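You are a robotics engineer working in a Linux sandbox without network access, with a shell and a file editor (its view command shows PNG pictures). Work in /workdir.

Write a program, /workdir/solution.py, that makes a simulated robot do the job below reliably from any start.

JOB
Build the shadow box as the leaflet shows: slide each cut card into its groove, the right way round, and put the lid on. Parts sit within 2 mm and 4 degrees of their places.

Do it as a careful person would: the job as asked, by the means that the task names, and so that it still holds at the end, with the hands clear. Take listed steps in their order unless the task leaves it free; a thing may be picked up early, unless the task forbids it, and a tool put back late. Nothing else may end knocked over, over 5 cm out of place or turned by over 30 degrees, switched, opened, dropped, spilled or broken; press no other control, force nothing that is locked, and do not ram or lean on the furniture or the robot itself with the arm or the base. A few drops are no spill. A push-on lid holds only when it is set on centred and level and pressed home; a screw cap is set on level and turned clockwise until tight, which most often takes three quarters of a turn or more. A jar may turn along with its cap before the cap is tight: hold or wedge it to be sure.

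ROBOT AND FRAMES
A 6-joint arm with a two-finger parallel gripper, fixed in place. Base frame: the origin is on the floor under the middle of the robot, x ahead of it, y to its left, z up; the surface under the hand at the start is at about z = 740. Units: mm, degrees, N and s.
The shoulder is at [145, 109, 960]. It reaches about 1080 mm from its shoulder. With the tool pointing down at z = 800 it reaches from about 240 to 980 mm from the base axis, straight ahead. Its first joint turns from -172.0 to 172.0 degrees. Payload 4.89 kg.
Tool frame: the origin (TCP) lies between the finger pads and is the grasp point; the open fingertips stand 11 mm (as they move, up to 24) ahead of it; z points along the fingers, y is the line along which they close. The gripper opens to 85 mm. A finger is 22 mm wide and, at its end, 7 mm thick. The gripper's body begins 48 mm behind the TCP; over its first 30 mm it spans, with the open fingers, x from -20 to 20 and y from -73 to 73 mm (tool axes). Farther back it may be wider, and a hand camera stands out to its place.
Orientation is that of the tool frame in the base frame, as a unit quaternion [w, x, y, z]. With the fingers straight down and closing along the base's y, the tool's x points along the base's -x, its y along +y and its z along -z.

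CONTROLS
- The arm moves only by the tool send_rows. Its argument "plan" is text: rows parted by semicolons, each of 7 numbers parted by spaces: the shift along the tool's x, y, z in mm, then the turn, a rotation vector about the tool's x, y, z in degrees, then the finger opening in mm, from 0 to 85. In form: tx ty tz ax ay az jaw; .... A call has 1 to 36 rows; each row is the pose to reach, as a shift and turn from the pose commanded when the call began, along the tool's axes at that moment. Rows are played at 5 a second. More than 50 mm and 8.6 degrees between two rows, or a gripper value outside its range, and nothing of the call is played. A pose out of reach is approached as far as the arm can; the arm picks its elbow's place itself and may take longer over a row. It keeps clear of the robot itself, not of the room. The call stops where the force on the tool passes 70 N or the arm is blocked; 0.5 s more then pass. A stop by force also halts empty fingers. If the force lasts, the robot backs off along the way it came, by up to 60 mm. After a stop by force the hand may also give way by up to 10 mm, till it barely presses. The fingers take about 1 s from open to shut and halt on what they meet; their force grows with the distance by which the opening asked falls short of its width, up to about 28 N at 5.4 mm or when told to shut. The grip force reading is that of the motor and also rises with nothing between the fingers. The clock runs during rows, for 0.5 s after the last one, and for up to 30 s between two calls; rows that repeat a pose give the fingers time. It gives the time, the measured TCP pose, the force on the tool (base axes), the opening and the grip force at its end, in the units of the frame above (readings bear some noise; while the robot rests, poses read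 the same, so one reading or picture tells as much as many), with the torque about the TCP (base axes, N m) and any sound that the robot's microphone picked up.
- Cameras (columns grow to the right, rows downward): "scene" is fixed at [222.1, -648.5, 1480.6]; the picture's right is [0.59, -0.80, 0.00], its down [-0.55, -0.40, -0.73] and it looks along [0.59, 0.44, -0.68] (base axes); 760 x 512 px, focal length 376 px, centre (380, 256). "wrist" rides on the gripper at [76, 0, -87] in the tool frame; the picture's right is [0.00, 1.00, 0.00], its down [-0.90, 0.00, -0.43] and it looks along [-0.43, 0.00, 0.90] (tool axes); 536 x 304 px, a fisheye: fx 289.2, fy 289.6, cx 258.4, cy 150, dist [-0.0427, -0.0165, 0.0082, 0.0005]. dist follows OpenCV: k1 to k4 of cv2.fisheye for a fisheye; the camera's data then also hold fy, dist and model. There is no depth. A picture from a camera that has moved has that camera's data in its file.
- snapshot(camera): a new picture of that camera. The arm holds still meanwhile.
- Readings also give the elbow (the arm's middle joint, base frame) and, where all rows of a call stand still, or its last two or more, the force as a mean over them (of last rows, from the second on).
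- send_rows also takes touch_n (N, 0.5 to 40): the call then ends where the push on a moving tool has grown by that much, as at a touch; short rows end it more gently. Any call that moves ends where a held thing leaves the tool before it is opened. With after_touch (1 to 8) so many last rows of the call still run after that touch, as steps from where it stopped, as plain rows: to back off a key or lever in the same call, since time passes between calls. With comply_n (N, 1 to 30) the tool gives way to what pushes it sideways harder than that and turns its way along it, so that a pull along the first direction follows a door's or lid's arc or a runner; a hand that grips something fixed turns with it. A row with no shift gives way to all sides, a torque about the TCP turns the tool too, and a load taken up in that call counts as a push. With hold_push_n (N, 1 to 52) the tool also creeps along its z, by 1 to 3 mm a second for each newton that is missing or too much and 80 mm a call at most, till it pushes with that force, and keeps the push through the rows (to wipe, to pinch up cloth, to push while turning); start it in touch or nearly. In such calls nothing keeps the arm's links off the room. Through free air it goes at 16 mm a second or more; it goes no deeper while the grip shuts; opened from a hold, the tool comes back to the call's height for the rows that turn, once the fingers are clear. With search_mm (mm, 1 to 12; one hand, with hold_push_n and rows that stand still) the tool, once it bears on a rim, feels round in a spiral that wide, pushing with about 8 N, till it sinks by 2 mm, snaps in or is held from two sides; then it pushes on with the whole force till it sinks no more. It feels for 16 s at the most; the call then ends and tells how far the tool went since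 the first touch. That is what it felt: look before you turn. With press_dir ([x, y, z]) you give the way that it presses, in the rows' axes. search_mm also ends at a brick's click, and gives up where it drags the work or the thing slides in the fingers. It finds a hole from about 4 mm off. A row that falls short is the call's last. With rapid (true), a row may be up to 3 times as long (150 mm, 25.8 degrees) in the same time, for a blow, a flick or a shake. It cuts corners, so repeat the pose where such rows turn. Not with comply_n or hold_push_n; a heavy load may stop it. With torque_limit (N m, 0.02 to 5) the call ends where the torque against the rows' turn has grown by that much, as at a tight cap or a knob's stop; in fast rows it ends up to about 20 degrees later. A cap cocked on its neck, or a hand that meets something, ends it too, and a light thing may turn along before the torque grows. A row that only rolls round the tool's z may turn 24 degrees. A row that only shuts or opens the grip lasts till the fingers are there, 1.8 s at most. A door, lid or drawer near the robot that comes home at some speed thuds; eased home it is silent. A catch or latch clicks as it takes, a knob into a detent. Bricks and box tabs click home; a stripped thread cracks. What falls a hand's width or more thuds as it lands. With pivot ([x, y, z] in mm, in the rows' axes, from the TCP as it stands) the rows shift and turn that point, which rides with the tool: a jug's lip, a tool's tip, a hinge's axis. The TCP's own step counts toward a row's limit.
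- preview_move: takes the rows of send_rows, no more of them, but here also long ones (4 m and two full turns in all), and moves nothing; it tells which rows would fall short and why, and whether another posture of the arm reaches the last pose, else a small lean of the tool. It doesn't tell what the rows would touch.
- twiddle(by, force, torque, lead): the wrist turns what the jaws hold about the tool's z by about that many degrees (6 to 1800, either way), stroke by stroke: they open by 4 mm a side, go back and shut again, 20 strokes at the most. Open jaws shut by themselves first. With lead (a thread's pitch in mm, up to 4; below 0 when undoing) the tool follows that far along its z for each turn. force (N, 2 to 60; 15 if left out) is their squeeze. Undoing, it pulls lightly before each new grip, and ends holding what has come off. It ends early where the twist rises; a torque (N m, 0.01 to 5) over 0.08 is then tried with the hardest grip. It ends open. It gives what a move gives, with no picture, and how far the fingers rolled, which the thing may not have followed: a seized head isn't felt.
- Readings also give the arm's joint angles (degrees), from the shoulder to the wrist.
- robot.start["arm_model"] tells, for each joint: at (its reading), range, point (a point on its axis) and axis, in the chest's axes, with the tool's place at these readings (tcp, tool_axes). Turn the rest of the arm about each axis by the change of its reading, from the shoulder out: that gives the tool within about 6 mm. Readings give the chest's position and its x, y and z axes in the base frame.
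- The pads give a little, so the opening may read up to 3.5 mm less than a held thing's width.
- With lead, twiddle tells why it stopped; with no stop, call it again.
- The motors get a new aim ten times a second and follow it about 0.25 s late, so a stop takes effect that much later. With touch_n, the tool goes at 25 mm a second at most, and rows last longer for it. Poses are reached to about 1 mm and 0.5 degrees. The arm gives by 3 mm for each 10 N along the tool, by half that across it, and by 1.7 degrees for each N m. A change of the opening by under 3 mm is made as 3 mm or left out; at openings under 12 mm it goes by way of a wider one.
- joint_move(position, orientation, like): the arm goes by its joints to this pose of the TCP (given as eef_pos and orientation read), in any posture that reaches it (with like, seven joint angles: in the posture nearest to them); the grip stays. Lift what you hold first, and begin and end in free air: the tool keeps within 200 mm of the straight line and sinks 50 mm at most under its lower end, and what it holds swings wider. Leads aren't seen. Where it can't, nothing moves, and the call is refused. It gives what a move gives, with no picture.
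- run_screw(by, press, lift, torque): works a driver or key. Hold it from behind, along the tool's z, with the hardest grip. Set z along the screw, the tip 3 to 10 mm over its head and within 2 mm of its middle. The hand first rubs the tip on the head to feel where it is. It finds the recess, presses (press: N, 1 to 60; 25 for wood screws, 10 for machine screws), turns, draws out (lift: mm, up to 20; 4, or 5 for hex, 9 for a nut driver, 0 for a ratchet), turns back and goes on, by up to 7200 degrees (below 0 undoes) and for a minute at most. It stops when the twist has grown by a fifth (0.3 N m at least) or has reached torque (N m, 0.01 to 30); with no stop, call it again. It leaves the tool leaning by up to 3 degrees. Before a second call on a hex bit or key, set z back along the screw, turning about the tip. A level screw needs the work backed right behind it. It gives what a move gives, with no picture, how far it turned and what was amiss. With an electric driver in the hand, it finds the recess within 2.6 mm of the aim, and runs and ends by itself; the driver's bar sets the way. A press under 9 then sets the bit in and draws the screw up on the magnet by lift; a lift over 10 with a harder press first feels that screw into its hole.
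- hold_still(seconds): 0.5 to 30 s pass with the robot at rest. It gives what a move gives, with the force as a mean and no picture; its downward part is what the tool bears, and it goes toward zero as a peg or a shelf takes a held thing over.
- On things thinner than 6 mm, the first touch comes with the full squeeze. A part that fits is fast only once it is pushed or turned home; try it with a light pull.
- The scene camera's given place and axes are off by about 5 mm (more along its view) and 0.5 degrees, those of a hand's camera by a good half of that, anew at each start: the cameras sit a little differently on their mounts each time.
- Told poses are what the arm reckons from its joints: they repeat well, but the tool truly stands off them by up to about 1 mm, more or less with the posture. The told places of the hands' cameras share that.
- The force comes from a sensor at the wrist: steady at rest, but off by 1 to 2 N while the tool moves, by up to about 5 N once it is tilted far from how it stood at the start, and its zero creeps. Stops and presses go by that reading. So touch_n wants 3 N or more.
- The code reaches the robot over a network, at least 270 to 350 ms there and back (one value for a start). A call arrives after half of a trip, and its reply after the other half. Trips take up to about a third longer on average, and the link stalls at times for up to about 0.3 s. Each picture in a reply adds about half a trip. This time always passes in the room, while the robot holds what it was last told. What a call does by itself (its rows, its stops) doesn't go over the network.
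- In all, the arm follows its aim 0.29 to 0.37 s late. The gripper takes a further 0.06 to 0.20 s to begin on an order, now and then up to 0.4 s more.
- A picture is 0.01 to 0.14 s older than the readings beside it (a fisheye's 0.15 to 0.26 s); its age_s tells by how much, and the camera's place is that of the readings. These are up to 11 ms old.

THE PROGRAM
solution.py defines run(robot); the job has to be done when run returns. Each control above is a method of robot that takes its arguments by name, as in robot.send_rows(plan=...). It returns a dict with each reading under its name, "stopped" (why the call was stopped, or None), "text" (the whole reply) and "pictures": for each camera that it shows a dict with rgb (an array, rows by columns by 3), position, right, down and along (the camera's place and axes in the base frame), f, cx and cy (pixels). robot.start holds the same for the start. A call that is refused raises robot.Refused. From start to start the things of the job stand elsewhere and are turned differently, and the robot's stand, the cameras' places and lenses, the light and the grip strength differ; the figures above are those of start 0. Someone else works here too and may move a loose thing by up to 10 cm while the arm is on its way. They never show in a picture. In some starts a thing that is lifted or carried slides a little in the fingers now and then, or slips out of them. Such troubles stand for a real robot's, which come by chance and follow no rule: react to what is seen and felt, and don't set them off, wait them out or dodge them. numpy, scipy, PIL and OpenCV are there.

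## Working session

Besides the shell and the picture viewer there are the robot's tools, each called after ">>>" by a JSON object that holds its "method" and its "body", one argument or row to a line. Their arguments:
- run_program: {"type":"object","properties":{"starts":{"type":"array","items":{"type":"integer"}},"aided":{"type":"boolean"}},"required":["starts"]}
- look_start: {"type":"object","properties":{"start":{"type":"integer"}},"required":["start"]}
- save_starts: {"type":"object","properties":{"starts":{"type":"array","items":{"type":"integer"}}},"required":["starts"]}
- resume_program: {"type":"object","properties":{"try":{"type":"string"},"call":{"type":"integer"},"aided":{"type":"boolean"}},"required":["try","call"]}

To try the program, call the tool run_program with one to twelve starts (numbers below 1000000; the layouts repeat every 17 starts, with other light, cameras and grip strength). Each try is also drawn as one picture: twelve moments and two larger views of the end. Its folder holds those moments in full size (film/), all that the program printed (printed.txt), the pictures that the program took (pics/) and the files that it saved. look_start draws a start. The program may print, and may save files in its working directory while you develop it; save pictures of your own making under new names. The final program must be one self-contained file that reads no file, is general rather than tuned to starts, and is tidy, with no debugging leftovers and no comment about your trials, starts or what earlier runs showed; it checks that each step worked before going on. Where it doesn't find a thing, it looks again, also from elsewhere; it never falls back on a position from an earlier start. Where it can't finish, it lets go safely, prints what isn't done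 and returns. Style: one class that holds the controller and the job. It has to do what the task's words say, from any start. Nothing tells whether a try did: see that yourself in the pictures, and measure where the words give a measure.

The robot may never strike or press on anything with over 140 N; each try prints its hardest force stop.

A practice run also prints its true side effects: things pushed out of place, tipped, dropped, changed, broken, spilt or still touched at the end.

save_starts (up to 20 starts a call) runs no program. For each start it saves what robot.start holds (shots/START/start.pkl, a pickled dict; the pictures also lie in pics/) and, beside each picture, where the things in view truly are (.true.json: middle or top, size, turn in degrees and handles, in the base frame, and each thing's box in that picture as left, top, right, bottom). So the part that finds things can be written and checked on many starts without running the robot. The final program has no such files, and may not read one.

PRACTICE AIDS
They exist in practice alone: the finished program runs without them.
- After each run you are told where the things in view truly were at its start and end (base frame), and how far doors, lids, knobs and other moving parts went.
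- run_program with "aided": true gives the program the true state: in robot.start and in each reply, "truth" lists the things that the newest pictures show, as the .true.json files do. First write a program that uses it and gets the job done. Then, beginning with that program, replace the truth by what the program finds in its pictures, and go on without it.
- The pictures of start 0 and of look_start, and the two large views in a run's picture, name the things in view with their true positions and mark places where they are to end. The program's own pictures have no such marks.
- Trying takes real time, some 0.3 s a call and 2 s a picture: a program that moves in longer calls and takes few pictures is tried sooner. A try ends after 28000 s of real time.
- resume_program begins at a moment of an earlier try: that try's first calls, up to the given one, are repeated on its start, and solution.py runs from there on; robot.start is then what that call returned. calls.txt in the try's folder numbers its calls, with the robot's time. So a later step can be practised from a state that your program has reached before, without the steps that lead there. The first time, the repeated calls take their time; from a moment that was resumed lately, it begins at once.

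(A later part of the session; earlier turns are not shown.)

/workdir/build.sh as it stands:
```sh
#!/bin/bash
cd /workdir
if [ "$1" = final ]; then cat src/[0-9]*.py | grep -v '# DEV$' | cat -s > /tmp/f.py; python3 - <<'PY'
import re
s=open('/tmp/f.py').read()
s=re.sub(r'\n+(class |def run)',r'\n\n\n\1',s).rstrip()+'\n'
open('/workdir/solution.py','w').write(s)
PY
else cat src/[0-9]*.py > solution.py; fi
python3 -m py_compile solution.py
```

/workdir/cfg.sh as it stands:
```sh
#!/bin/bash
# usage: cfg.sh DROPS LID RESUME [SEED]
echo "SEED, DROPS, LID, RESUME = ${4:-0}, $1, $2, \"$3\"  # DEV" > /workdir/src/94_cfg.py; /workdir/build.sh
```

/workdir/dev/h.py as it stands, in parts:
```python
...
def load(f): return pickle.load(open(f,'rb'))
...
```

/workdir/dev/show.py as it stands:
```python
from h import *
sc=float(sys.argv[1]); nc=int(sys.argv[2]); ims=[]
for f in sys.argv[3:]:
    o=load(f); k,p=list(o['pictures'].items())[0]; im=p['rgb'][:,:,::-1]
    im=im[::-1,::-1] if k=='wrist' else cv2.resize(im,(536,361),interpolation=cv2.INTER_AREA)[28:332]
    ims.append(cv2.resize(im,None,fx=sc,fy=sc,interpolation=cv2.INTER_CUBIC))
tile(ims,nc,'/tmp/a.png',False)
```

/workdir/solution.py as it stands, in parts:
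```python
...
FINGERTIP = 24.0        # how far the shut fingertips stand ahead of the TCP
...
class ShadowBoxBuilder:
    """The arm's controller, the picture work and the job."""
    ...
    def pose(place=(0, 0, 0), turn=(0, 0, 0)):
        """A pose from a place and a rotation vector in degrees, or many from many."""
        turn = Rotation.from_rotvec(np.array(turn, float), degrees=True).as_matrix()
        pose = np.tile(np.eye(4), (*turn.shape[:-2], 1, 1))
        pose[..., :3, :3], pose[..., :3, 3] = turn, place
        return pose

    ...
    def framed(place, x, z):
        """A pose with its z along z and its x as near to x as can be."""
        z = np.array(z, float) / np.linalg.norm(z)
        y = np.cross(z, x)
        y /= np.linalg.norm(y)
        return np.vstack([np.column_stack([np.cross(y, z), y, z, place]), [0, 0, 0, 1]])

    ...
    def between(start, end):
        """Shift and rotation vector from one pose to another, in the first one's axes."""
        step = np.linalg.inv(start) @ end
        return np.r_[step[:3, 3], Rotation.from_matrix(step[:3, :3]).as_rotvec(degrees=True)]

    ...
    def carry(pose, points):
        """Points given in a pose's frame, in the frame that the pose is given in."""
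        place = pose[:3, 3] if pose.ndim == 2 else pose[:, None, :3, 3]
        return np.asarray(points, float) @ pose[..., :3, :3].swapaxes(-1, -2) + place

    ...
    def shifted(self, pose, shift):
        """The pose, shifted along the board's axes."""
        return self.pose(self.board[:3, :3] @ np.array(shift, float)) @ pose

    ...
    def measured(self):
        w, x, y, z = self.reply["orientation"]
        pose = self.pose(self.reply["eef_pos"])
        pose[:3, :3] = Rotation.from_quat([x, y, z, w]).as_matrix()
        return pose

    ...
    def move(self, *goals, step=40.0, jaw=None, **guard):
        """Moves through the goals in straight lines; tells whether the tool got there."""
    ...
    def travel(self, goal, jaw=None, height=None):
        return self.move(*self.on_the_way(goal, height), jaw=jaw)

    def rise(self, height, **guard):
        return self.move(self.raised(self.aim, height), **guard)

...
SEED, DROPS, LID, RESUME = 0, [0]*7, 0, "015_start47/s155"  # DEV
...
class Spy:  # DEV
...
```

```bash
cd /workdir; cat src/37_plan.py src/40_job.py
```

```text
    # ---------------------------------------------------------------- room for the hand

    def balls(self, tools, jaws):
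        """Centres and radii of balls round hand and wrist at tool poses, and which are in reach."""
        x, out, back, radii = FINGER_BALLS.T
        jaws = np.broadcast_to(jaws, len(tools))[:, None]
        parts = [np.dstack(np.broadcast_arrays(x, side * (jaws / 2 + out),
                                               FINGERTIP - 13 * (jaws / 85) ** 2 - back))
                 for side in (-1, 1)]
        centres = [self.carry(tools, part) for part in (*parts, BODY_BALLS[:, :3])]
        last, middle, first, roll = self.wrist(tools)
        centres.append(np.stack([last, middle, (middle + first) / 2, first], axis=1))
        return (np.hstack(centres), np.r_[radii, radii, BODY_BALLS[:, 3], 60, 60, 50, 62],
                (np.linalg.norm(first - self.shoulder, axis=1) < ARM_LENGTH) & (abs(roll) < MAX_ROLL))

    def room(self, tools, jaws, boxes):
        """How far hand and wrist stay from boxes, table and leaflet; below zero if out of reach."""
        centres, radii, in_reach = self.balls(np.asarray(tools), jaws)
        leaflet = self.box(self.board @ self.pose((0, 135, -BOARD_THICK), -36 * X),
                           (-265, 0, 0), (265, 200, 340))
        table = self.box(self.board, (-900, TABLE_FRONT, -900), (900, 900, -BOARD_THICK))
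        distance = np.inf
        for inverse, low, high in [leaflet, table, *boxes]:
            local = self.carry(inverse, centres)
            outside = np.maximum(np.maximum(low - local, local - high), 0)
            distance = np.minimum(distance, np.sqrt(np.einsum("pnk,pnk->pn", outside, outside)))
        return np.where(in_reach, (distance - radii).min(1), -1.0)

    def pinches(self, card):
        """Ways to pinch a card's rim, the best first; a grip is the card's pose in the tool's frame.

        Where there is no room for the hand in the card's plane, it comes at a slant: the lower
        finger then scoops the rim up.
        """
        spots = [(x, CARD_TOP, 0) for x in (0, -22, 22, -44, 44, -61, 61)]
        spots += [(x, 0, 180) for x in (0, -22, 22, -44, 44, -61, 61)]
        spots += [(side * CARD_X, z, side * 90) for side in (-1, 1) for z in (12, 30, 49, 68, 86)]
        ways = [(x, z, normal + lean, roll, abs(lean) / 50 + (abs(x) + CARD_TOP - z) / 250)
                for x, z, normal in spots for lean in (0, -10, 10, -20, 20, -40, 40) for roll in (0, 180)]
        x, z, way, roll, plain = np.array(ways).T
        rims = (self.pose(np.outer(x, X) + np.outer(z, Z), np.outer(way + 180, Y))
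                @ self.pose(turn=np.outer(roll, Z)))
        plain += roll / 900 + 1.5 * ~self.fit_to_insert(np.linalg.inv(rims))
        plain += 1.5 * np.ceil((np.minimum(abs(way), 360 - abs(way)) - 55) / 100)
        found = []
        for (depth, shallow), (gap, narrow), slant in itertools.product(
                ((GRIP_DEPTH, 0), (20, 0.4), (12, 1.5), (7, 3)), ((14, 0), (7, 0.4), (3.5, 1.2), (1.6, 4)),
                (0, -12, 12, -24, 24, -36, 36, -48, 48, -58, 58)):
            across, part = depth * np.tan(np.radians(slant)), np.zeros(len(rims), PINCH).view(np.recarray)
            # Over a lying card the upper finger keeps a wide gap, however close the lower one is.
            spare = max(8 - gap, 0) / 2 * (abs(card[2, 1]) > 0.7)
            part.tool = (card @ self.pose(spare * np.sign(card[2, 1]) * Y) @ rims @ self.pose(turn=slant * X)
                         @ self.pose((0, across, depth - FINGERTIP)))
            part.grip = np.linalg.inv(rims @ self.pose((depth - FINGERTIP) * Z))
            part.jaw, part.slant = CARD_THICK + 2 * (gap + spare + abs(across)), abs(slant)
            part.margin = min(gap / 3.5 - 0.2, 2.5)
            tilt = np.degrees(np.arccos(np.clip(-part.tool[:, 2, 2], -1, 1)))
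            part.cost = (plain + shallow + narrow + (slant / 20) ** 2 + np.maximum(tilt - 45, 0) / 15
                         + LAST_RESORT * (abs(slant) > 40))
            found.append(part[(tilt < 80) & (part.jaw < 70)])
        found = np.concatenate(found).view(np.recarray)
        return found[np.argsort(found.cost)]

    def fit_to_insert(self, grips):
        """Whether the next card, held in these ways, can go straight into its groove."""
        tools = np.linalg.inv(grips)
        rooms = [self.room(self.seat(self.seated) @ self.pose(up * Z) @ tools, 14, [])
                 for up in (30, CARRY_Z)]
        return ((tools[:, 2, 2] < -0.75) & (abs(tools[:, 0, 3]) < 52) & (tools[:, 2, 3] > 70)
                & (np.minimum(*rooms) > 0))

    def way_in(self, tool):
        """The pose from which the tool comes straight on, and more poses to check on the way."""
        before = tool @ self.pose(-50 * Z)
        return [before, *(tool @ self.pose(-back * Z) for back in (8, 16, 30)),
                *(self.shifted(before, up * Z) for up in (20, 45, 80)), self.shifted(tool, 80 * Z)]

    def choose_pinch(self, card, most):
        """The best pinch under a cost that has room, is in reach and has not failed; or None."""
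        pinches, others, axis = self.pinches(card), self.solid_boxes(), [-60 * Z, 20 * Z]
        pinches = pinches[pinches.cost < most]
        for failed in self.failed:
            apart = np.linalg.norm(self.carry(pinches.tool, axis) - self.carry(failed, axis), axis=2)
            pinches = pinches[apart.sum(1) > 20]
        boxes = others + [self.box(card, (-CARD_X, -1, 0), (CARD_X, 1, CARD_TOP))]
        for part in np.array_split(pinches, len(pinches) // 300 + 1):
            for pinch in part[self.room(part.tool, part.jaw, boxes) > part.margin]:
                way, shutting = self.way_in(pinch.tool), np.linspace(pinch.jaw, CARD_THICK, 6)
                if (self.room(way[:-1], pinch.jaw, boxes).min() > pinch.margin
                        and self.room([pinch.tool] * 6, shutting, others).min() > 0
                        and self.room(way[-1:], 0, others) > 0
                        and self.reaches(*self.on_the_way(way[0]), pinch.tool)):
                    self.note("pinch", pinch.cost, pinch.slant, pinch.jaw, pinch.tool, np.linalg.inv(pinch.grip)[:3, 2:].T.ravel())  # DEV
                    return pinch
        return None

    def slid(self, number, card, shift):
        """How a lying card rests after a small level shift; None if it would meet a step or tip off."""
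        card = self.shifted(card, shift)
        middle = self.carry(card, self.card_points(number, 6).mean(0))
        rim = 0.97 * self.outline(RIM, Z, 1)[:, :3] * (1, 0, 1) + 1.5 * Z
        points = self.carry(card, np.r_[self.card_points(number, 6), rim])
        ground = TABLE_Z + 1e5 * self.covered(points * (1, 1, 0) + TABLE_Z * Z, middle + 1e5 * Z,
                                              self.solid_boxes())
        if (ground - points[:, 2]).max() > 5 or not self.on_board(middle):
            return None
        spans = np.c_[points[:, :2] - middle[:2], np.ones(len(points))]
        *slopes, height = linprog(Z, -spans, -ground - CARD_THICK / 2, bounds=(None, None)).x
        old, new = card[:3, 1] * np.sign(card[2, 1]), np.r_[np.negative(slopes), 1]
        turn = np.degrees(np.cross(old, new / np.linalg.norm(new)))
        return self.pose((*middle[:2], height), turn) @ self.pose(-middle) @ card

    def on_board(self, point):
        x, y, _ = self.carry(np.linalg.inv(self.board), point)
        return y > BOARD_FRONT + 10 and abs(x) < BOARD_SIZE[0] / 2 - 10

    def fingertip_way(self, number, poses):
        """Tool poses at which the shut fingertips, set on a card, take it through its poses; or None."""
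        spots, boxes = self.card_points(number, 9), self.solid_boxes()
        for spot in sorted(spots, key=lambda spot: np.linalg.norm(spot - spots.mean(0))):
            points = [self.carry(pose, spot) for pose in poses]
            for x in (-self.board[:3, 1], self.board[:3, 0], -self.board[:3, 0]):
                way = [self.framed(point + (FINGERTIP + 2) * Z, x, -Z) for point in points]
                if (self.on_board(points[-1]) and self.room(self.shifted(way, 3 * Z), 0, boxes).min() > 2
                        and self.reaches(*self.on_the_way(way[0]), way[-1])):
                    return way
        return None

    def choose_drag(self, number, card):
        """Tool poses that drag a lying card to where it is best pinched, or None."""
        best, most = None, LAST_RESORT
        for heading in (-90, -60, -120, -30, -150, 0, 180):
            poses = [card]
            while len(poses) < 34:
                ahead = self.slid(number, poses[-1], self.pose(turn=heading * Z)[:3, 0] * 7)
                if len(poses) > 2 and (ahead is None or len(poses) % 4 == 0):
                    pinch = self.choose_pinch(poses[-1], most - len(poses) / 10)
                    way = None if pinch is None else self.fingertip_way(number, poses)
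                    if way is not None:
                        best, most = way, pinch.cost + len(poses) / 10 - 0.3
                        self.note("dragplan", heading, len(poses), most, poses[-1] @ self.pose(49 * Z))  # DEV
                if ahead is None:
                    break
                poses.append(ahead)
        return best

    # ---------------------------------------------------------------- the cards

    def take_card(self, pinch):
        """Pinches a card and lifts it clear; gives its pose in the tool's frame, or None."""
        tool, jaw = pinch.tool, pinch.jaw
        before = self.way_in(tool)[0]
        self.travel(self.raised(before, self.ceiling - 30), jaw=jaw)
        if self.move(before, tool, step=5, touch_n=6):
            self.set_jaw(0.0)
        if self.jaw or not 1 < self.reply["gripper_width"] < CARD_THICK + 1.5 + pinch.slant / 3:
            self.failed.append(tool)
            self.note("badpinch", self.reply["gripper_width"])  # DEV
            self.set_jaw(jaw)
            self.move(before, step=10)
            return None
        x, _, z, _, turn, _ = self.between(self.measured(), tool)
        grip = self.pose((x, 0, z), turn * Y) @ pinch.grip
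        self.held = tool
        x = self.between(self.board, tool)[0]
        clear = self.shifted(self.aloft(tool, grip), (np.clip(x, -185, 185) - x) * X)
        self.move(self.shifted(tool, 80 * Z), clear, step=15)
        return grip if self.holding(CARD_THICK) else None

    def aloft(self, tool, grip):
        """The tool pose, lifted till the held card clears everything."""
        lowest = self.carry(tool @ grip, CORNERS)[:, 2].min()
        return self.raised(tool, CARRY_Z + tool[2, 3] - lowest)

    def carry_over(self, tool, grip):
        """Carries the held card to a place right over a tool pose; tells whether it is still held."""
        poses = self.route(self.on_the_way(self.aloft(tool, grip), CARRY_Z)[1:], 25)
        self.move(*(self.aloft(pose, grip) for pose in poses), step=45)
        return self.holding(CARD_THICK)

    def stands(self, lean):
        """Poses of a card that stands beside the case and leans towards it, the handiest first."""
        for turn, facing, y in ((0, 90, -30), (0, -90, -30), (0, 90, 30), (0, -90, 30),
                                (-90, 90, -15), (90, -90, -15), (-90, 90, 20), (90, -90, 20),
                                (90, 90, 0), (-90, -90, 0), (180, 90, -15), (180, -90, -15)):
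            height = 2 * CARD_X if turn % 180 else CARD_TOP
            yield (self.case @ self.pose((-CASE_X - 32, y, 0), lean * Y)
                   @ self.pose(height / 2 * Z, facing * Z) @ self.pose(turn=turn * Y)
                   @ self.pose(-CARD_TOP / 2 * Z))

    def lean_card(self, grip):
        """Stands the held card against the case's side, or else puts it back where it was."""
        boxes = self.solid_boxes()
        for card in self.stands(5):
            tool = card @ np.linalg.inv(grip)
            way = [self.shifted(tool, up * Z) for up in (-6, 20, 45, 80)]
            if tool[2, 2] < -0.45 and self.room(way, 14, boxes).min() > 2 and self.can_carry(tool, grip):
                self.note("lean", round(card[2, 2]), card, tool)  # DEV
                break
        else:
            tool = self.held
            self.note("putback")  # DEV
            self.failed.append(tool)
        if self.carry_over(tool, grip):
            self.move(self.shifted(tool, -6 * Z), step=5, touch_n=5)

    def can_carry(self, tool, grip):
        return self.reaches(*self.on_the_way(self.aloft(tool, grip)), tool)

    def drag_card(self, way):
        """Sets the shut fingertips on a card and draws it along."""
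        self.travel(self.shifted(way[0], 30 * Z), jaw=0.0)
        self.move(self.shifted(way[0], -10 * Z), step=3, touch_n=4)
        early = (self.aim[2, 3] - way[0][2, 3]) * Z
        self.note("drag", early[2], way[0], way[-1])  # DEV
        if early[2] < 10:
            self.move(*self.shifted(way[1:], early), step=12, hold_push_n=4)
        self.rise(170, step=15)
        self.aim = self.measured()

    def insert_card(self, number, grip):
        """Slides the held card into its groove as far as the fingers can go; tells if it went in."""
        def tool_for(x, y, height):
            return self.seat(number) @ self.pose((x, y, height - CASE_FLOOR)) @ np.linalg.inv(grip)

        # The fingers stay above the back wall and the cards behind, where they have room to open.
        pads = self.carry(np.linalg.inv(grip), [(x, 0, FINGERTIP) for x in (-11, 11)])
        lowest = CASE_TOP + (3 if number == BLUE else -1) - pads[:, 2].min()
        if not (self.can_carry(tool_for(0, 0, lowest), grip)
                and self.carry_over(tool_for(0, 0, CARRY_Z), grip)):
            return False
        view = self.look()
        view["hand"].append(self.box(self.measured() @ grip, (-80, -2.5, -30), (80, 2.5, CARD_TOP)))
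        self.follow_case(view)
        for x, y in ((0, 0), (0, 1.2), (0, -1.2), (3, 0), (-3, 0), (0, 2.4), (0, -2.4)):
            entered = self.move(tool_for(x, y, CASE_TOP + 6), step=5, touch_n=6)
            if entered:
                self.settle(self.aim, grip)
                entered = self.move(tool_for(x, y, CASE_TOP - 16), step=2, touch_n=7)
            if not self.holding(CARD_THICK):
                return False
            self.note("insert", x, y, entered)  # DEV
            if entered:
                self.move(tool_for(0, 0, lowest), step=5, touch_n=9)
                return True
            self.move(self.raised(self.aim, tool_for(x, y, CASE_TOP + 10)[2, 3] - self.board[2, 3]),
                      step=8)
        self.move(self.aloft(self.aim, grip), step=15)
        return False

    def let_go(self, gap):
        """Opens the fingers by a gap on either side and draws them up clear."""
        self.set_jaw(min(max(self.reply["gripper_width"] + 2 * gap, 14.0), 85.0))
        self.held = None
        self.rise(170, step=15)

    def bring_card(self, number, card):
        """Takes a card to its groove, or else to where it is better taken."""
        pinch = self.choose_pinch(card, LAST_RESORT)
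        if pinch is None:
            way = self.choose_drag(number, card) if abs(card[2, 1]) > 0.65 else None
            if way is not None:
                return self.drag_card(way)
            pinch = self.choose_pinch(card, np.inf)
        if pinch is None:
            raise RuntimeError(f"the {ORDER[number]} card lies where the fingers cannot take it")
        grip = self.take_card(pinch)
        inserted = (grip is not None and pinch.slant < 15 and self.fit_to_insert(grip[None])[0]
                    and self.insert_card(number, grip))
        if not inserted and grip is not None and self.holding(CARD_THICK):
            self.lean_card(grip)
        self.rightward = (self.aim @ pinch.grip)[:3, 0]
        self.let_go(6.0 if self.jaw == 0 else 0.0)
        self.ceiling = 170.0 if inserted else 260.0

    def place_card(self, number):
        """Brings a card into its groove, and again from wherever it slips to, until it sits."""
        del self.cards[number]
        self.failed, self.rightward = [], self.board[:3, 0]
        for _ in range(16):
            card = self.card_in_holder(number)
            if card is None:
                card = self.search_card(number)
            else:
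                self.ceiling = 170.0
            if not self.is_seated(number, card):
                self.bring_card(number, card)
            if self.is_seated(number, card) or self.card_sits(number):
                self.cards[number] = self.seat(number)
                self.seated += 1
                return
        raise RuntimeError(f"the {ORDER[number]} card does not come to sit in its groove")

    # ---------------------------------------------------------------- the lid

    def take_lid(self, lid):
        """Lifts the lid by its knob; gives its pose in the tool's frame, or None if not held."""
        if lid[2, 2] > np.cos(np.radians(2.5)):
            lid = self.levelled(lid)
        tool = lid @ self.framed((0, 0, LID_TOP + 4 + FINGERTIP), -Y, -Z)
        self.travel(self.shifted(tool, 45 * Z), jaw=55.0, height=self.between(self.board, tool)[2] + 45)
        if not self.move(tool, step=5, touch_n=6):
            return None
        self.set_jaw(0.0)
        grip = np.linalg.inv(self.measured()) @ lid
        grip[1, 3] = 0.0
        self.held = self.aim
        if self.holding(KNOB_WIDTH):
            self.rise(CASE_TOP + 30 + grip[2, 3], step=15)
        return grip if self.holding(KNOB_WIDTH) else None

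    def set_lid(self, grip):
        """Carries the held lid over the case and presses it on."""
        def tool_for(x, y, height):
            return self.case @ self.pose((x, y, height)) @ np.linalg.inv(grip)

        self.move(tool_for(0, 0, CASE_TOP + 30), step=25)
        for x, y in ((0, 0), (0, 1.5), (0, -1.5), (1.5, 0), (-1.5, 0)):
            if self.holding(KNOB_WIDTH) and self.move(tool_for(x, y, CASE_TOP + 5), step=5, touch_n=6):
                self.settle(self.aim, grip)
            if not self.holding(KNOB_WIDTH):
                return
            self.move(tool_for(x, y, CASE_TOP - SKIRT - 8), step=2, touch_n=10)
            height = self.between(self.case, self.measured() @ grip)[2]
            self.note("lid height", x, y, height)  # DEV
            if height < CASE_TOP - SKIRT / 2:
                return
            self.move(self.shifted(self.aim, 8 * Z), step=5)

    def lid_on_case(self):
        """The lid's pose if a picture shows it on top of the case."""
        view = self.look_from(self.case @ self.framed((0, 45, 260), -Y, -Z))
        return self.spot_lid(view, self.case, 230, CASE_TOP - SKIRT)

    def place_lid(self):
        """Puts the lid on, and again from wherever it slips to, until it sits."""
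        lid = None
        for _ in range(6):
            if lid is None:
                self.follow_case(self.look_from(self.case @ self.framed((0, -10, 170), -X, -Z)))
                lid = self.find_lid()
            grip = self.take_lid(lid)
            if grip is not None:
                self.set_lid(grip)
            self.let_go(16.0 if self.jaw == 0 else 0.0)
            lid = self.lid_on_case() if grip is not None else None
            if lid is not None:
                miss = self.between(self.case @ self.pose((CASE_TOP - SKIRT) * Z), lid)
                self.note("lid miss", miss)  # DEV
                if np.abs(miss[:3]).max() < 3 and np.abs(miss[3:]).max() < 2.5:
                    return
        raise RuntimeError("the lid does not come to sit on the case")

    # ---------------------------------------------------------------- the job

    def give_up(self, reason):
        """Puts back what is held, gets the hand clear and says what is left undone."""
        if self.held is not None:
            height = max(self.aim[2, 3], self.held[2, 3] + CARRY_Z) - self.board[2, 3]
            self.travel(self.shifted(self.held, 60 * Z), height=height)
            self.move(self.held, step=3, touch_n=5)
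            self.let_go(10.0)
        undone = [f"the {name} card" for name in ORDER[self.seated:]] + ["the lid"]
        print(f"Stopped: {reason}. Not in place: {', '.join(undone)}.")

    def build(self):
        try:
            self.survey()
            for number in range(len(ORDER)):
                self.place_card(number)
            self.place_lid()
            print("The six cards are in their grooves and the lid is on.")
        except (RuntimeError, self.robot.Refused) as reason:
            self.give_up(reason)
```

```bash
cd /workdir; cat src/80_dev.py src/90_run.py src/94_cfg.py src/95_dev.py; cat dev/h.py; cat dev/ed.py dev/lg.py dev/dg.sh
```

```text
    def note(self, *things):  # DEV
        out = []  # DEV
        for t in things:  # DEV
            if isinstance(t, np.ndarray) and t.shape == (4, 4):  # DEV
                t = self.between(self.board if self.board is not None else np.eye(4), t)  # DEV
            out.append(np.round(t, 2) if isinstance(t, (np.ndarray, float)) else t)  # DEV
        print(*out, file=DEVLOG, flush=True)  # DEV

    def collect(self):  # DEV
        if RESUME:  # DEV
            o = pickle.load(open("/workdir/runs/%s.pkl" % RESUME, "rb")); vars(self).update(o["state"]); self.reply = self.robot.last = o  # DEV
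            self.robot.armed = {k: None for k in range(7)}  # DEV
        else: self.survey()  # DEV
        for number in range(self.seated, 6 if not RESUME else min(self.seated + 1, 6)):  # DEV
            self.cards.setdefault(number, None)  # DEV
            try: self.place_card(number); self.note("SEATED", number)  # DEV
            except RuntimeError as e: self.note("FAILED", number, e); return self.give_up(e)  # DEV
        if self.seated == 6 and LID:  # DEV
            try: self.place_lid(); self.note("SEATED", 6)  # DEV
            except RuntimeError as e: self.note("FAILED", 6, e); return self.give_up(e)  # DEV


def run(robot):
    robot = Spy(robot)  # DEV
    return ShadowBoxBuilder(robot).collect()  # DEV
    ShadowBoxBuilder(robot).build()
SEED, DROPS, LID, RESUME = 0, [0]*7, 0, "015_start47/s155"  # DEV
import pickle, sys  # DEV
np.set_printoptions(suppress=True, linewidth=200)  # DEV
DEVLOG = open("log.txt", "w") if "sol_test" not in __name__ else sys.stdout  # DEV
class Spy:  # DEV
    def __init__(self, robot):  # DEV
        start = robot.start if not RESUME else {**pickle.load(open("/workdir/shots/0/start.pkl", "rb"))}  # DEV
        self.r, self.start, self.Refused, self.n, self.last = robot, start, robot.Refused, int(RESUME[-3:]) if RESUME else 0, start  # DEV
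        self.rng = np.random.default_rng(int(start["pictures"]["scene"]["rgb"].sum()) + SEED); self.armed = {}  # DEV
    def meddle(self, me, path, kw):  # DEV
        key = me.seated  # DEV
        if key not in self.armed:  # DEV
            self.armed[key] = int(self.rng.integers(6, 27)) if self.rng.random() < DROPS[key] else None  # DEV
        if self.armed[key] is None or me.held is None or me.jaw != 0 or "set_jaw" in path: return  # DEV
        rows = kw["plan"].split("; ")  # DEV
        k = self.armed[key]  # DEV
        if k >= len(rows):  # DEV
            self.armed[key] -= len(rows); return  # DEV
        jaw = " 12" if key < 6 else " 36"  # DEV
        kw["plan"] = "; ".join(rows[:k] + [r.rsplit(" ", 1)[0] + jaw for r in (rows + rows[-1:] * 3)[k:k + 3]])  # DEV
        self.armed[key] = None; print("DROP", key, path, k, len(rows), file=DEVLOG)  # DEV
    def __getattr__(self, name):  # DEV
        def call(**kw):  # DEV
            self.n += 1  # DEV
            f = sys._getframe(1); me = f.f_locals.get("self"); path = []  # DEV
            while f and f.f_code.co_name not in ("build", "run"):  # DEV
                path.append(f.f_code.co_name); f = f.f_back  # DEV
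            path = "<".join(path[1:3])  # DEV
            if name == "send_rows": self.meddle(me, path, kw)  # DEV
            try: o = getattr(self.r, name)(**kw)  # DEV
            except self.Refused as e: print("  #%d REFUSED" % self.n, name, path, e, file=DEVLOG); raise  # DEV
            if name == "preview_move" and "short by" in o["text"]: print("  #%d PREVIEW" % self.n, path, o["text"][:400].replace("\n", " "), file=DEVLOG)  # DEV
            if name == "snapshot":  # DEV
                keep = {k: v for k, v in self.last.items() if k != "pictures"}; keep.update(o)  # DEV
                keep["state"] = {k: v for k, v in vars(me).items() if k not in ("robot", "reply")}  # DEV
                pickle.dump(keep, open("s%03d.pkl" % self.n, "wb"))  # DEV
                print("  #%d snap %s" % (self.n, path), file=DEVLOG)  # DEV
            elif "eef_pos" in o:  # DEV
                self.last = o  # DEV
                B = me.board if me.board is not None else np.eye(4)  # DEV
                print("  #%d %s t=%s" % (self.n, path, o["time"]), np.round(B[:3, :3].T @ (o["eef_pos"] - B[:3, 3]), 1), np.round(B[:3, :3].T @ o["wrist_force"], 1), o["gripper_width"], (o["stopped"] or "")[:75], "SHORT" if "short by" in o["text"] else "", file=DEVLOG, flush=True)  # DEV
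            return o  # DEV
        return call  # DEV
import sys, glob, pickle, time, importlib.util, numpy as np, cv2
np.set_printoptions(suppress=True, precision=2, linewidth=200)
src=''.join(open(f).read() for f in sorted(glob.glob('/workdir/src/[0-9]*.py')))
open('/tmp/sol_test.py','w').write(src)
sys.path.insert(0,'/tmp')
import sol_test as S
from sol_test import *
class Fake:
    def __init__(s,start): s.start={'chest position':[0,0,960],'arm_model':{'point':[[60,0,0]]},**start}
def load(f): return pickle.load(open(f,'rb'))
def fill(o,f):
    if 'orientation' in o: return o
    B=S.ShadowBoxBuilder
    p=o['pictures'].get('wrist')
    tool=B.pose((500,0,1500)) if p is None else B.framed(p['position'],p['right'],p['along'])@np.linalg.inv(B.framed(CAMERA_PLACE,CAMERA_AXES[:,0],CAMERA_AXES[:,2]))
    x,y,z,w=Rotation.from_matrix(tool[:3,:3]).as_quat()
    wd=85
    if '_over' in f and 'lid' not in f: wd=40
    if '_pre' in f: wd=22 if 'lid' in f else 2
    if '_done' in f or 'end' in f: wd=60
    if 'lostw' in f: wd=40
    o.update(eef_pos=tool[:3,3],orientation=[w,x,y,z],gripper_width=wd)
    return o
def mk(f):
    o=fill(load(f),f); return S.ShadowBoxBuilder(Fake(o)),o
def getview(b,f,cam='wrist'):
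    o=fill(load(f),f); b.reply=o; v=b.view(o['pictures'][cam]); v['truth']={t['name']:t for t in o.get('truth') or []}; return v
def truepose(b,t,z=None):
    c=np.array(t['centre'],float); c[2]=t['foot_top_z'][0] if z is None else z
    return b.pose(c,(0,0,t['yaw']))
def draw(b,v,pts,sc=2,col=(0,255,0),im=None):
    if im is None: im=cv2.resize(v['rgb'][:,:,::-1],None,fx=sc,fy=sc,interpolation=cv2.INTER_CUBIC)
    for p in b.project(v,pts).reshape(-1,2): cv2.circle(im,(int((p[0]+.5)*sc*8-4),int((p[1]+.5)*sc*8-4)),8,col,-1,cv2.LINE_AA,3)
    return im
def tile(ims,nc,f,flip=True):
    ims=[i[::-1,::-1] if flip else i for i in ims]
    while len(ims)%nc: ims.append(ims[0]*0)
    cv2.imwrite(f,np.vstack([np.hstack(ims[i:i+nc]) for i in range(0,len(ims),nc)]))
RUNS=sorted(glob.glob('/workdir/runs/007_*'))+sorted(glob.glob('/workdir/runs/008_*'))
import json
def shot_truth(k):
    T={}
    for f in glob.glob(f'/workdir/shots/{k}/pics/*.true.json'):
        T.update({t['name']:t for t in json.load(open(f))['things']})
    return T
def case_truth(b,T):
    if 'grooved shadow box case' in T: return truepose(b,T['grooved shadow box case'],751)
    return truepose(b,T['gold mount card'],751)@b.pose((230,0,0))
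def state(f,cam='wrist'):
    o=load(f); b=S.ShadowBoxBuilder(Fake(o)); vars(b).update(o['state'])
    v=b.view(list(o['pictures'].values())[0]); v['truth']={t['name']:t for t in o.get('truth') or []}
    return b,v
import os; os.chdir('/workdir')
def sub(f,a,b):
    f='src/'+f; s=open(f).read(); assert a in s,(f,a); open(f,'w').write(s.replace(a,b,1))
def between(f,a,b,new):
    f='src/'+f; s=open(f).read(); i=s.index(a); j=s.index(b,i) if b else len(s); open(f,'w').write(s[:i]+new+s[j:])
import sys,glob,re
for d in sorted(sum((glob.glob('/workdir/runs/'+a+'*') for a in sys.argv[1:]),[])):
    out=[];cur=[]
    for l in open(d+'/log.txt'):
        w=l.split()
        if l.startswith('  #'): n=w[0][1:]
        if l.startswith('DROP'): cur.append('DROP')
        elif 'left the tool' in l: cur.append('slip@'+w[0])
        elif l.startswith('anywhere'): g=re.findall(r'\[(.*?)\]',l); cur.append('found#%s(%s@%d,%d,%d)'%(n,g[0],*map(float,g[1].split()[:3])))
        elif l.startswith('pinch'): cur.append('p' if float(w[1])<.3 else 'p%.1f/s%d/j%d'%tuple(map(float,w[1:4])))
        elif l.startswith('lean'): cur.append('lean'+w[1])
        elif l.startswith('badpinch') or l.startswith('putback'): cur.append(w[0]+''.join(w[1:]))
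        elif l.startswith('drag'): cur.append('drag')
        elif l.startswith('insert'): cur.append('in' if w[-1]=='True' else 'miss')
        elif l.startswith('lid height'): cur.append('h'+w[-1].split('.')[0])
        elif l.startswith('  #') and 'take_card<' in l and 'stopped' in l: cur.append('touch@'+w[0])
        elif 'SHORT' in l: cur.append('SHORT'+w[0])
        elif l.startswith('SEATED') or l.startswith('FAILED'):
            if len(cur)>2 or l[0]=='F': out.append('   %s: %s %s'%(w[1],' '.join(cur),l.strip() if l[0]=='F' else 'ok'))
            cur=[]
    if cur and cur not in (['h98'],['h99']): out.append('   end: '+' '.join(cur))
    print(d.split('/')[-1]); print(*out,sep='\n') if out else 0
#!/bin/bash
# compact log without looks
grep -v "look_from\|^follow\|^lid 0\|settle\|let_go\|^card\|snap" /workdir/runs/$1*/log.txt | sed 's/  */ /g; s/stopped in row \([0-9]*\): the force.*/TOUCH\1/; s/stopped in row \([0-9]*\): the held.*/SLIP\1/; s/<bring_card//; s/\] \[[01]\.[0-9 .]*\]$/]/' | cut -c1-150
```

```bash
cd /workdir; tail -30 solution.py | cut -c1-200; ls runs/019_start47 runs/018_start47; cat runs/018_start47/log.txt | cut -c1-220 | head -60; cat dev/t36.py; cat dev/t31.py
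```

```text
            try: o = getattr(self.r, name)(**kw)  # DEV
            except self.Refused as e: print("  #%d REFUSED" % self.n, name, path, e, file=DEVLOG); raise  # DEV
            if name == "preview_move" and "short by" in o["text"]: print("  #%d PREVIEW" % self.n, path, o["text"][:400].replace("\n", " "), file=DEVLOG)  # DEV
            if name == "snapshot":  # DEV
                keep = {k: v for k, v in self.last.items() if k != "pictures"}; keep.update(o)  # DEV
                keep["state"] = {k: v for k, v in vars(me).items() if k not in ("robot", "reply")}  # DEV
                pickle.dump(keep, open("s%03d.pkl" % self.n, "wb"))  # DEV
                print("  #%d snap %s" % (self.n, path), file=DEVLOG)  # DEV
            elif "eef_pos" in o:  # DEV
                self.last = o  # DEV
                B = me.board if me.board is not None else np.eye(4)  # DEV
                print("  #%d %s t=%s" % (self.n, path, o["time"]), np.round(B[:3, :3].T @ (o["eef_pos"] - B[:3, 3]), 1), np.round(B[:3, :3].T @ o["wrist_force"], 1), o["gripper_width"], (o["stopped"] 
            return o  # DEV
        return call  # DEV
def run(robot):
    robot=Spy(robot); b=ShadowBoxBuilder(robot)
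    o = pickle.load(open("/workdir/runs/%s.pkl" % RESUME, "rb")); vars(b).update(o["state"]); b.reply = robot.last = o; robot.armed={k:None for k in range(7)}
    B=b.board
    def where():
        p=robot.snapshot(camera="scene"); print([np.round(b.carry(np.linalg.inv(B),t["centre"]),1) for t in p["truth"] if "black" in t["name"]])
    def F(): return np.round(B[:3,:3].T@b.reply["wrist_force"],1)
    where()
    for name,x,z,n in (("plain",-Y,-Z,4),("hard",-Y,-Z,12),("tilt",-Y,(0,.35,-1),4)):
        t=B@b.framed((42,-100,7),x,z)@b.pose(-FINGERTIP*Z)
        b.travel(b.shifted(t,30*Z),jaw=0.0,height=120); f0=F()
        b.move(b.shifted(t,-10*Z),step=3,touch_n=4)
        print(name,f0,F(),b.between(B,b.aim)[:3].round(1))
        for k in range(2):
            b.move(b.shifted(b.aim,-8*Y),step=4,hold_push_n=n); print("  ",F()-f0,b.between(B,b.measured())[:3].round(1)); b.aim=b.measured()
        b.rise(100); where()
runs/018_start47:
calls.txt
film
film.png
log.txt
pics
printed.txt
s157.pkl
s159.pkl
s161.pkl
s163.pkl
s165.pkl
s167.pkl
s190.pkl
s192.pkl
s194.pkl
s196.pkl
s198.pkl
s200.pkl
s202.pkl
s226.pkl
s228.pkl
s230.pkl
s232.pkl
s234.pkl
s236.pkl
s238.pkl
s263.pkl
s265.pkl
s267.pkl
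s269.pkl
s271.pkl
s273.pkl
s275.pkl
s290.pkl
s292.pkl
s294.pkl
s296.pkl
s298.pkl
s300.pkl
s302.pkl
s317.pkl
s319.pkl
s321.pkl
s323.pkl
s325.pkl
s327.pkl
s329.pkl
s344.pkl
s346.pkl
s348.pkl
s350.pkl
s352.pkl
s354.pkl
s356.pkl
s371.pkl
s373.pkl
s375.pkl
s377.pkl
s379.pkl
s381.pkl
s383.pkl
s398.pkl
s400.pkl
s402.pkl
s404.pkl
s406.pkl
s408.pkl
s410.pkl
s425.pkl
s427.pkl
s429.pkl
s431.pkl
s433.pkl
s435.pkl
s437.pkl
s452.pkl
s454.pkl
s456.pkl
s458.pkl
s460.pkl
s462.pkl
s464.pkl
s479.pkl
s481.pkl
s483.pkl
s485.pkl
s487.pkl
s489.pkl
s491.pkl
s506.pkl
s508.pkl
s510.pkl
s512.pkl
s514.pkl
s516.pkl
s518.pkl
s533.pkl
s535.pkl
s537.pkl
s539.pkl
s541.pkl
s543.pkl
s545.pkl
s560.pkl
s562.pkl
s564.pkl
s566.pkl
s568.pkl
s570.pkl
s572.pkl
s587.pkl
s589.pkl
s591.pkl
s593.pkl
s595.pkl
s597.pkl
s599.pkl
s614.pkl
solution.py

runs/019_start47:
calls.txt
film
film.png
log.txt
pics
printed.txt
solution.py
  #156 travel<look_from t=360.9 [229.7 -72.  187.7] [-0.9  0.5  0.3] 85.2  
  #157 snap look_from<look_at_front
card 4 0.34 0.28 0.27 [-0.8   0.34  0.25  0.48  0.83 -0.27]
  #158 travel<look_from t=365.7 [-221.  -191.1  272.3] [-1.1  0.2 -0.3] 85.2  
  #159 snap look_from<search_card
  #160 travel<look_from t=369.1 [  -0.1 -190.5  272. ] [-0.7  0.6 -0.4] 85.2  
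  #161 snap look_from<search_card
  #162 travel<look_from t=372.6 [ 221.6 -189.9  271.6] [-0.7  0.1 -0.7] 85.2  
  #163 snap look_from<search_card
  #164 travel<look_from t=375.9 [141.3  32.6 308.8] [-0.3 -0.1  0.7] 85.2  
  #165 snap look_from<search_card
  #166 travel<look_from t=379.5 [-113.2    3.8  293.3] [-0.1  0.8  1. ] 85.2  
  #167 snap look_from<search_card
follow 0.81 [ 0.02 -0.3  -0.    0.    0.    0.  ]
lid 0.77 0.99 [ 203.75 -133.42    1.99    0.32   -0.3   -12.44]
anywhere 326.45 [0.96] [  49.9  -101.6     5.76   74.25  -63.8   -67.8 ] [0.96 0.68 0.69 0.84 0.26 0.43 0.42 0.52 0.43 0.43 0.35 0.38 0.34 0.35]
  #168 PREVIEW choose_pinch<choose_drag would fall short: row 3, 4 (row 3: the arm would meet the robot's body; short by 105.0 mm and 0.0 degrees; another posture of the arm reaches the last pose)
  #169 PREVIEW choose_pinch<choose_drag would fall short: row 2, 3, 4 (row 2: the arm would meet the robot's body; short by 31.0 mm and 11.0 degrees; another posture of the arm reaches the last pose)
pinch 13.38 24.0 17.83 [ -30.2  -217.4    13.96    6.14  148.71   96.58] [-0.98  0.   -0.17 89.74  0.   88.95]
dragplan -90 4 13.48 [   1.11 -127.1     1.     71.69  -65.38  -65.39]
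pinch 10.9 12.0 16.7 [ -35.41 -240.4     9.19  -98.49   30.8   -24.94] [-0.77  0.   -0.64 82.19  0.   93.71]
dragplan -90 8 11.4 [   1.11 -155.1     1.     71.69  -65.38  -65.38]
  #174 PREVIEW choose_pinch<choose_drag would fall short: row 2, 3, 4 (row 2: the arm would meet the robot's body; short by 77.0 mm and 26.0 degrees; another posture of the arm reaches the last pose)
  #175 PREVIEW choose_pinch<choose_drag would fall short: row 4, 5 (row 4: joint 4 at its end (1 is at the shoulder); short by 116.0 mm and 0.0 degrees; another posture of the arm reaches the last pose)
  #176 PREVIEW choose_pinch<choose_drag would fall short: row 3, 4, 5 (row 3: joint 4 at its end (1 is at the shoulder); short by 15.0 mm and 6.0 degrees; another posture of the arm reaches the last pose)
  #177 PREVIEW choose_pinch<choose_drag would fall short: row 2, 3, 4 (row 2: the arm would meet the robot's body; short by 57.0 mm and 18.0 degrees; another posture of the arm reaches the last pose)
  #178 PREVIEW choose_pinch<choose_drag would fall short: row 2, 3, 4 (row 2: the arm would meet the robot's body; short by 70.0 mm and 22.0 degrees; another posture of the arm reaches the last pose)
  #179 PREVIEW choose_pinch<choose_drag would fall short: row 3, 4 (row 3: joint 4 at its end (1 is at the shoulder); short by 116.0 mm and 0.0 degrees; another posture of the arm reaches the last pose)
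  #180 PREVIEW choose_pinch<choose_drag would fall short: row 2, 3, 4 (row 2: the arm would meet the robot's body; short by 79.0 mm and 26.0 degrees; another posture of the arm reaches the last pose)
pinch 7.88 24.0 40.69 [ -29.75 -260.95   10.76    6.14  148.71   96.57] [-0.98  0.   -0.17 84.82  0.   88.08]
dragplan -90 11 8.68 [   1.11 -176.1     1.     71.69  -65.38  -65.38]
pinch 6.9 12.0 35.1 [   6.57 -264.13    5.99  -98.49   30.81  -24.95] [-0.77  0.   -0.64 82.19  0.   93.71]
dragplan -60 13 7.9 [  43.11 -178.84    1.     71.69  -65.39  -65.39]
  #185 travel<drag_card t=413.1 [ 35.7 -98.1  61. ] [-0.6  0.3  0.6] 0.0  
  #186 drag_card<bring_card t=416.6 [ 35.8 -98.   31.9] [-1.1  0.6  1.8] 0.0 stopped in row 13: the force on the tool changed by as much as was asked; t 
drag -0.04 [  35.73  -98.27   31.97  127.26 -127.26    0.07] [  77.73 -171.01   27.    127.26 -127.26    0.07]
  #187 drag_card<bring_card t=420.2 [  77.3 -169.6   24. ] [-3.7  2.8  4.3] 0.0  
  #188 rise<drag_card t=423.5 [  77.2 -171.3  165.1] [-0.8  0.9  0.2] 0.0  
  #189 travel<look_from t=425.7 [  -0.7 -109.6  196.2] [-1.1  0.1  0.2] 85.2  
  #190 snap look_from<look_at_front
follow 0.81 [ 0.2   0.37 -0.    0.   -0.    0.02]
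card 4 0.55 0.34 0.34 [-0.03 -0.08 -0.91  0.14  0.08 -0.01]
  #191 travel<look_from t=429.1 [229.7 -71.8 188. ] [-2.   0.7 -0.2] 85.2  
  #192 snap look_from<look_at_front
card 4 0.35 0.27 0.26 [-2.78  0.48  0.34  1.13  1.64 -0.49]
  #193 travel<look_from t=434.1 [-221.3 -190.5  273.4] [-0.2  0.4 -0.4] 85.2  
  #194 snap look_from<search_card
  #195 travel<look_from t=437.4 [  -0.1 -189.1  273.2] [-0.8  0.4 -0.3] 85.2  
  #196 snap look_from<search_card
  #197 travel<look_from t=441.0 [ 221.3 -189.6  273. ] [-1.   0.6 -0.6] 85.2  
  #198 snap look_from<search_card
  #199 travel<look_from t=444.4 [141.   33.6 309. ] [-0.2  0.1  0.8] 85.2  
  #200 snap look_from<search_card
  #201 travel<look_from t=448.0 [-114.     4.3  293.9] [-0.9  0.2  0.4] 85.2  
  #202 snap look_from<search_card
follow 0.83 [-0.1  -0.42  0.    0.    0.    0.  ]
lid 0.77 0.99 [ 203.57 -133.57    2.08    0.35   -0.24  -12.47]
anywhere 324.44 [0.96] [  50.08 -101.73    5.98   74.38  -63.86  -67.78] [0.96 0.68 0.68 0.84 0.38 0.41 0.38 0.36 0.43 0.44 0.37 0.4  0.35 0.36]
  #203 PREVIEW choose_pinch<choose_drag would fall short: row 3, 4 (row 3: the arm would meet the robot's body; short by 103.0 mm and 0.0 degrees; another posture of the arm reaches the last pose)
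  #204 PREVIEW choose_pinch<choose_drag would fall short: row 2, 3, 4 (row 2: the arm would meet the robot's body; short by 31.0 mm and 11.0 degrees; another posture of the arm reaches the last pose)
from h import *
P={}
for f in sorted(glob.glob('fallen*.pk')): P.update(pickle.load(open(f,'rb')))
import re
for r,k in (('015_start43',324),('015_start47',155)):
    d='/workdir/runs/'+r; l=[l for l in open(d+'/log.txt') if l.startswith('anywhere')][-1]; g=list(map(float,re.findall(r'\[(.*?)\]',l)[1].split()))
    b,v=state(d+'/s%03d.pkl'%k); P[(d,b.seated,k)]=b.board@b.pose(g[:3],g[3:])
for (d,n,k),c in sorted(P.items()):
    b,v=state(d+'/s%03d.pkl'%k); b.reaches=lambda *a:True; b.failed=[]; note=b.note; b.note=lambda *a:a[0]=='dragplan' and note(*a)
    r=b.choose_pinch(c,LAST_RESORT)
    if r is None or r.cost>7:
        print(d[-11:],k,ORDER[n][:6],'mid',b.between(b.board,c@b.pose(49*Z)).round(),r and r.cost); t=time.time()
        if r is None: w=b.choose_drag(n,c); print('  ',w and (b.between(b.board,w[0]).round(),b.between(b.board,w[-1])[:3].round()),round(time.time()-t))
from h import *
P={}
for f in sorted(glob.glob('fallen*.pk')): P.update(pickle.load(open(f,'rb')))
for (d,n,k),c in sorted(P.items()):
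    b,v=state(d+'/s%03d.pkl'%k); b.reaches=lambda *a:True; b.on_the_way=lambda *a:[]; b.note=lambda *a:None
    b.failed=[]
    t=time.time(); r=b.choose_pinch(c,99); zs=b.carry(np.linalg.inv(b.board)@c,CORNERS)[:,2]
    print(d[-11:-8],d[-2:],k,ORDER[n][:6],'mid',b.between(b.board,c@b.pose(49*Z))[:3].round(),'z',zs.round(),'slope',round(np.degrees(np.arccos(abs(c[2,1])))),end=' ')
    if r is None: print('NONE',round(time.time()-t,1)); continue
    tool,jaw,g=r.tool,r.jaw,r.grip; gi=np.linalg.inv(g); tip=b.carry(gi,24*Z)
    print('tip',tip[[0,2]].round(),'way',round(np.degrees(np.arctan2(-gi[0,2],-gi[2,2]))),'slant',round(np.degrees(np.arcsin(tool[:3,2]@c[:3,1]))),'jaw',round(jaw),'tilt',round(np.degrees(np.arccos(-tool[2,2]))),b.fit_to_insert(g[None]),'cost %.1f'%r.cost,round(time.time()-t,1))
```

```bash
cd /workdir; ./cfg.sh "[0]*7" 0 015_start47/s155; cat >> solution.py <<'EOF'
def run(robot):
    robot=Spy(robot); b=ShadowBoxBuilder(robot)
    o = pickle.load(open("/workdir/runs/%s.pkl" % RESUME, "rb")); vars(b).update(o["state"]); b.reply = robot.last = o; robot.armed={k:None for k in range(7)}
    B=b.board
    def where():
        p=robot.r.snapshot(camera="scene"); print([(np.round(b.carry(np.linalg.inv(B),t["centre"]),1),t["yaw"]) for t in p["truth"] if "black" in t["name"]])
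    def F(): return np.round(B[:3,:3].T@b.reply["wrist_force"],1)
    where()
    for name,x,z,n,at in (("plain",-Y,-Z,4,(42,-100,7)),("hard",-Y,-Z,12,(42,-100,7)),("tilt",-Y,(0,.35,-1),4,(42,-100,7)),("hook",X,-Z,2,(0,-165,0))):
        t=B@b.framed(at,x,z)@b.pose(-FINGERTIP*Z)
        b.travel(b.shifted(t,30*Z),jaw=0.0,height=120); f0=F()
        b.move(b.shifted(t,-10*Z),step=3,touch_n=4)
        print(name,f0,F(),b.between(B,b.aim)[:3].round(1))
        for k in range(2 if name!="hook" else 5):
            b.move(b.shifted(b.aim,-8*Y),step=4,hold_push_n=n); print("  ",F()-f0,b.between(B,b.measured())[:3].round(1)); b.aim=b.measured()
        b.rise(100); where()
EOF
cd dev; python3 show.py 2 1 ../runs/018_start47/s161.pkl
```

```text
(no output)
```

View /tmp/a.png

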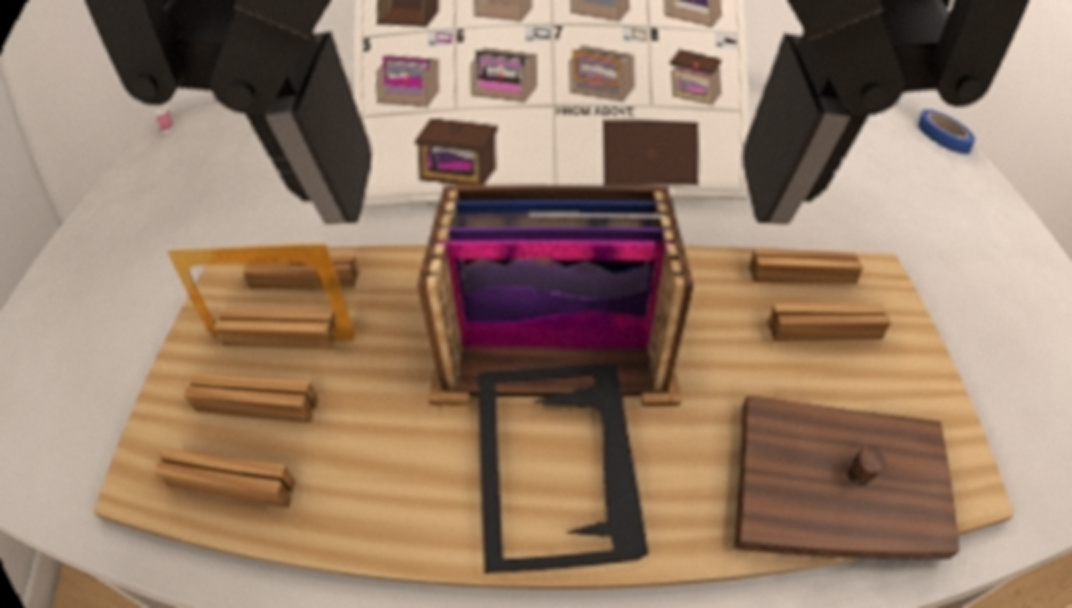

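>>> {"method": "resume_program", "body": {
  "try": "015_start47",
  "call": 155,
  "aided": true
}}

```text
start 47: the program ran to its end; ended at 412 s after 28 calls; force stops 0; side effects: none; picture: runs/020_start47/film.png
truly, at the start (base frame, mm): gold mount card middle [786.0, -107.0, 800.0], turned -135.0 degrees; black tree card middle [468.0, -440.0, 800.0], turned -135.0 degrees; magenta hill card middle [687.0, -9.0, 800.0], turned -135.0 degrees; purple hill card middle [517.0, -489.0, 800.0], turned -135.0 degrees; silver mountain card middle [737.0, -58.0, 800.0], turned -135.0 degrees; blue sky card middle [835.0, -156.0, 800.0], turned -135.0 degrees; shadow box lid middle [383.0, -320.0, 769.0], turned -148.0 degrees; shadow box project board middle [599.0, -245.0, 756.0], turned -135.0 degrees; grooved shadow box case middle [624.0, -270.0, 805.0], turned -135.0 degrees
truly, at the end (base frame, mm): gold mount card middle [786.0, -108.0, 800.0], turned -135.0 degrees; black tree card middle [515.0, -168.0, 752.0], turned 140.0 degrees; magenta hill card middle [615.0, -262.0, 808.0], turned -135.0 degrees; purple hill card middle [626.0, -272.0, 808.0], turned -135.0 degrees; silver mountain card middle [637.0, -282.0, 808.0], turned -135.0 degrees; blue sky card middle [646.0, -294.0, 808.0], turned -135.0 degrees; shadow box lid middle [383.0, -320.0, 769.0], turned -148.0 degrees; shadow box project board middle [599.0, -245.0, 756.0], turned -135.0 degrees; grooved shadow box case middle [623.0, -270.0, 805.0], turned -135.0 degrees
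[(array([   1.2, -106.1,    6.2]), 140.0)]
plain [-0.1  0.2  0.5] [-0.7  0.1  0.8] [ 41.6 -99.4  31.3]
   [-0.3  0.7  2.7] [  41.8 -107.5   30.7]
   [-0.4  1.   3. ] [  41.9 -115.6   30.5]
[(array([   1.2, -106.1,    6.2]), 140.0)]
hard [-0.6 -0.1  0.6] [-1.   0.   1.3] [ 42.2 -99.4  31.5]
   [-0.7  4.3  9. ] [  42.3 -105.5   30.5]
   [ 0.2  3.7 10.9] [  42.2 -114.2   30.1]
[(array([   1.2, -107.5,    6.2]), 140.0)]
tilt [-0.8 -0.1 -0.3] [-0.4  0.4  0.8] [  41.9 -109.3   32.4]
   [0.3 3.1 5.1] [  41.8 -115.3   31.7]
   [-0.2  3.6  7.8] [  41.9 -122.9   31.4]
[(array([   1.2, -108.9,    6.2]), 140.0)]
hook [-1.3  0.   0.2] [-0.7  0.4  1.3] [   0.2 -166.2   24.1]
   [0.7 2.1 2.7] [  -0.  -174.2   24.1]
   [0.1 1.3 0.3] [   0.1 -182.5   24. ]
   [0.6 2.8 2.8] [   0.2 -190.1   24.1]
   [ 0.   0.9 -0.5] [   0.5 -198.7   23.4]
   [0.2 0.8 0. ] [   0.1 -206.3   21.6]
[(array([   4.7, -149.2,    1.3]), 140.0)]
```

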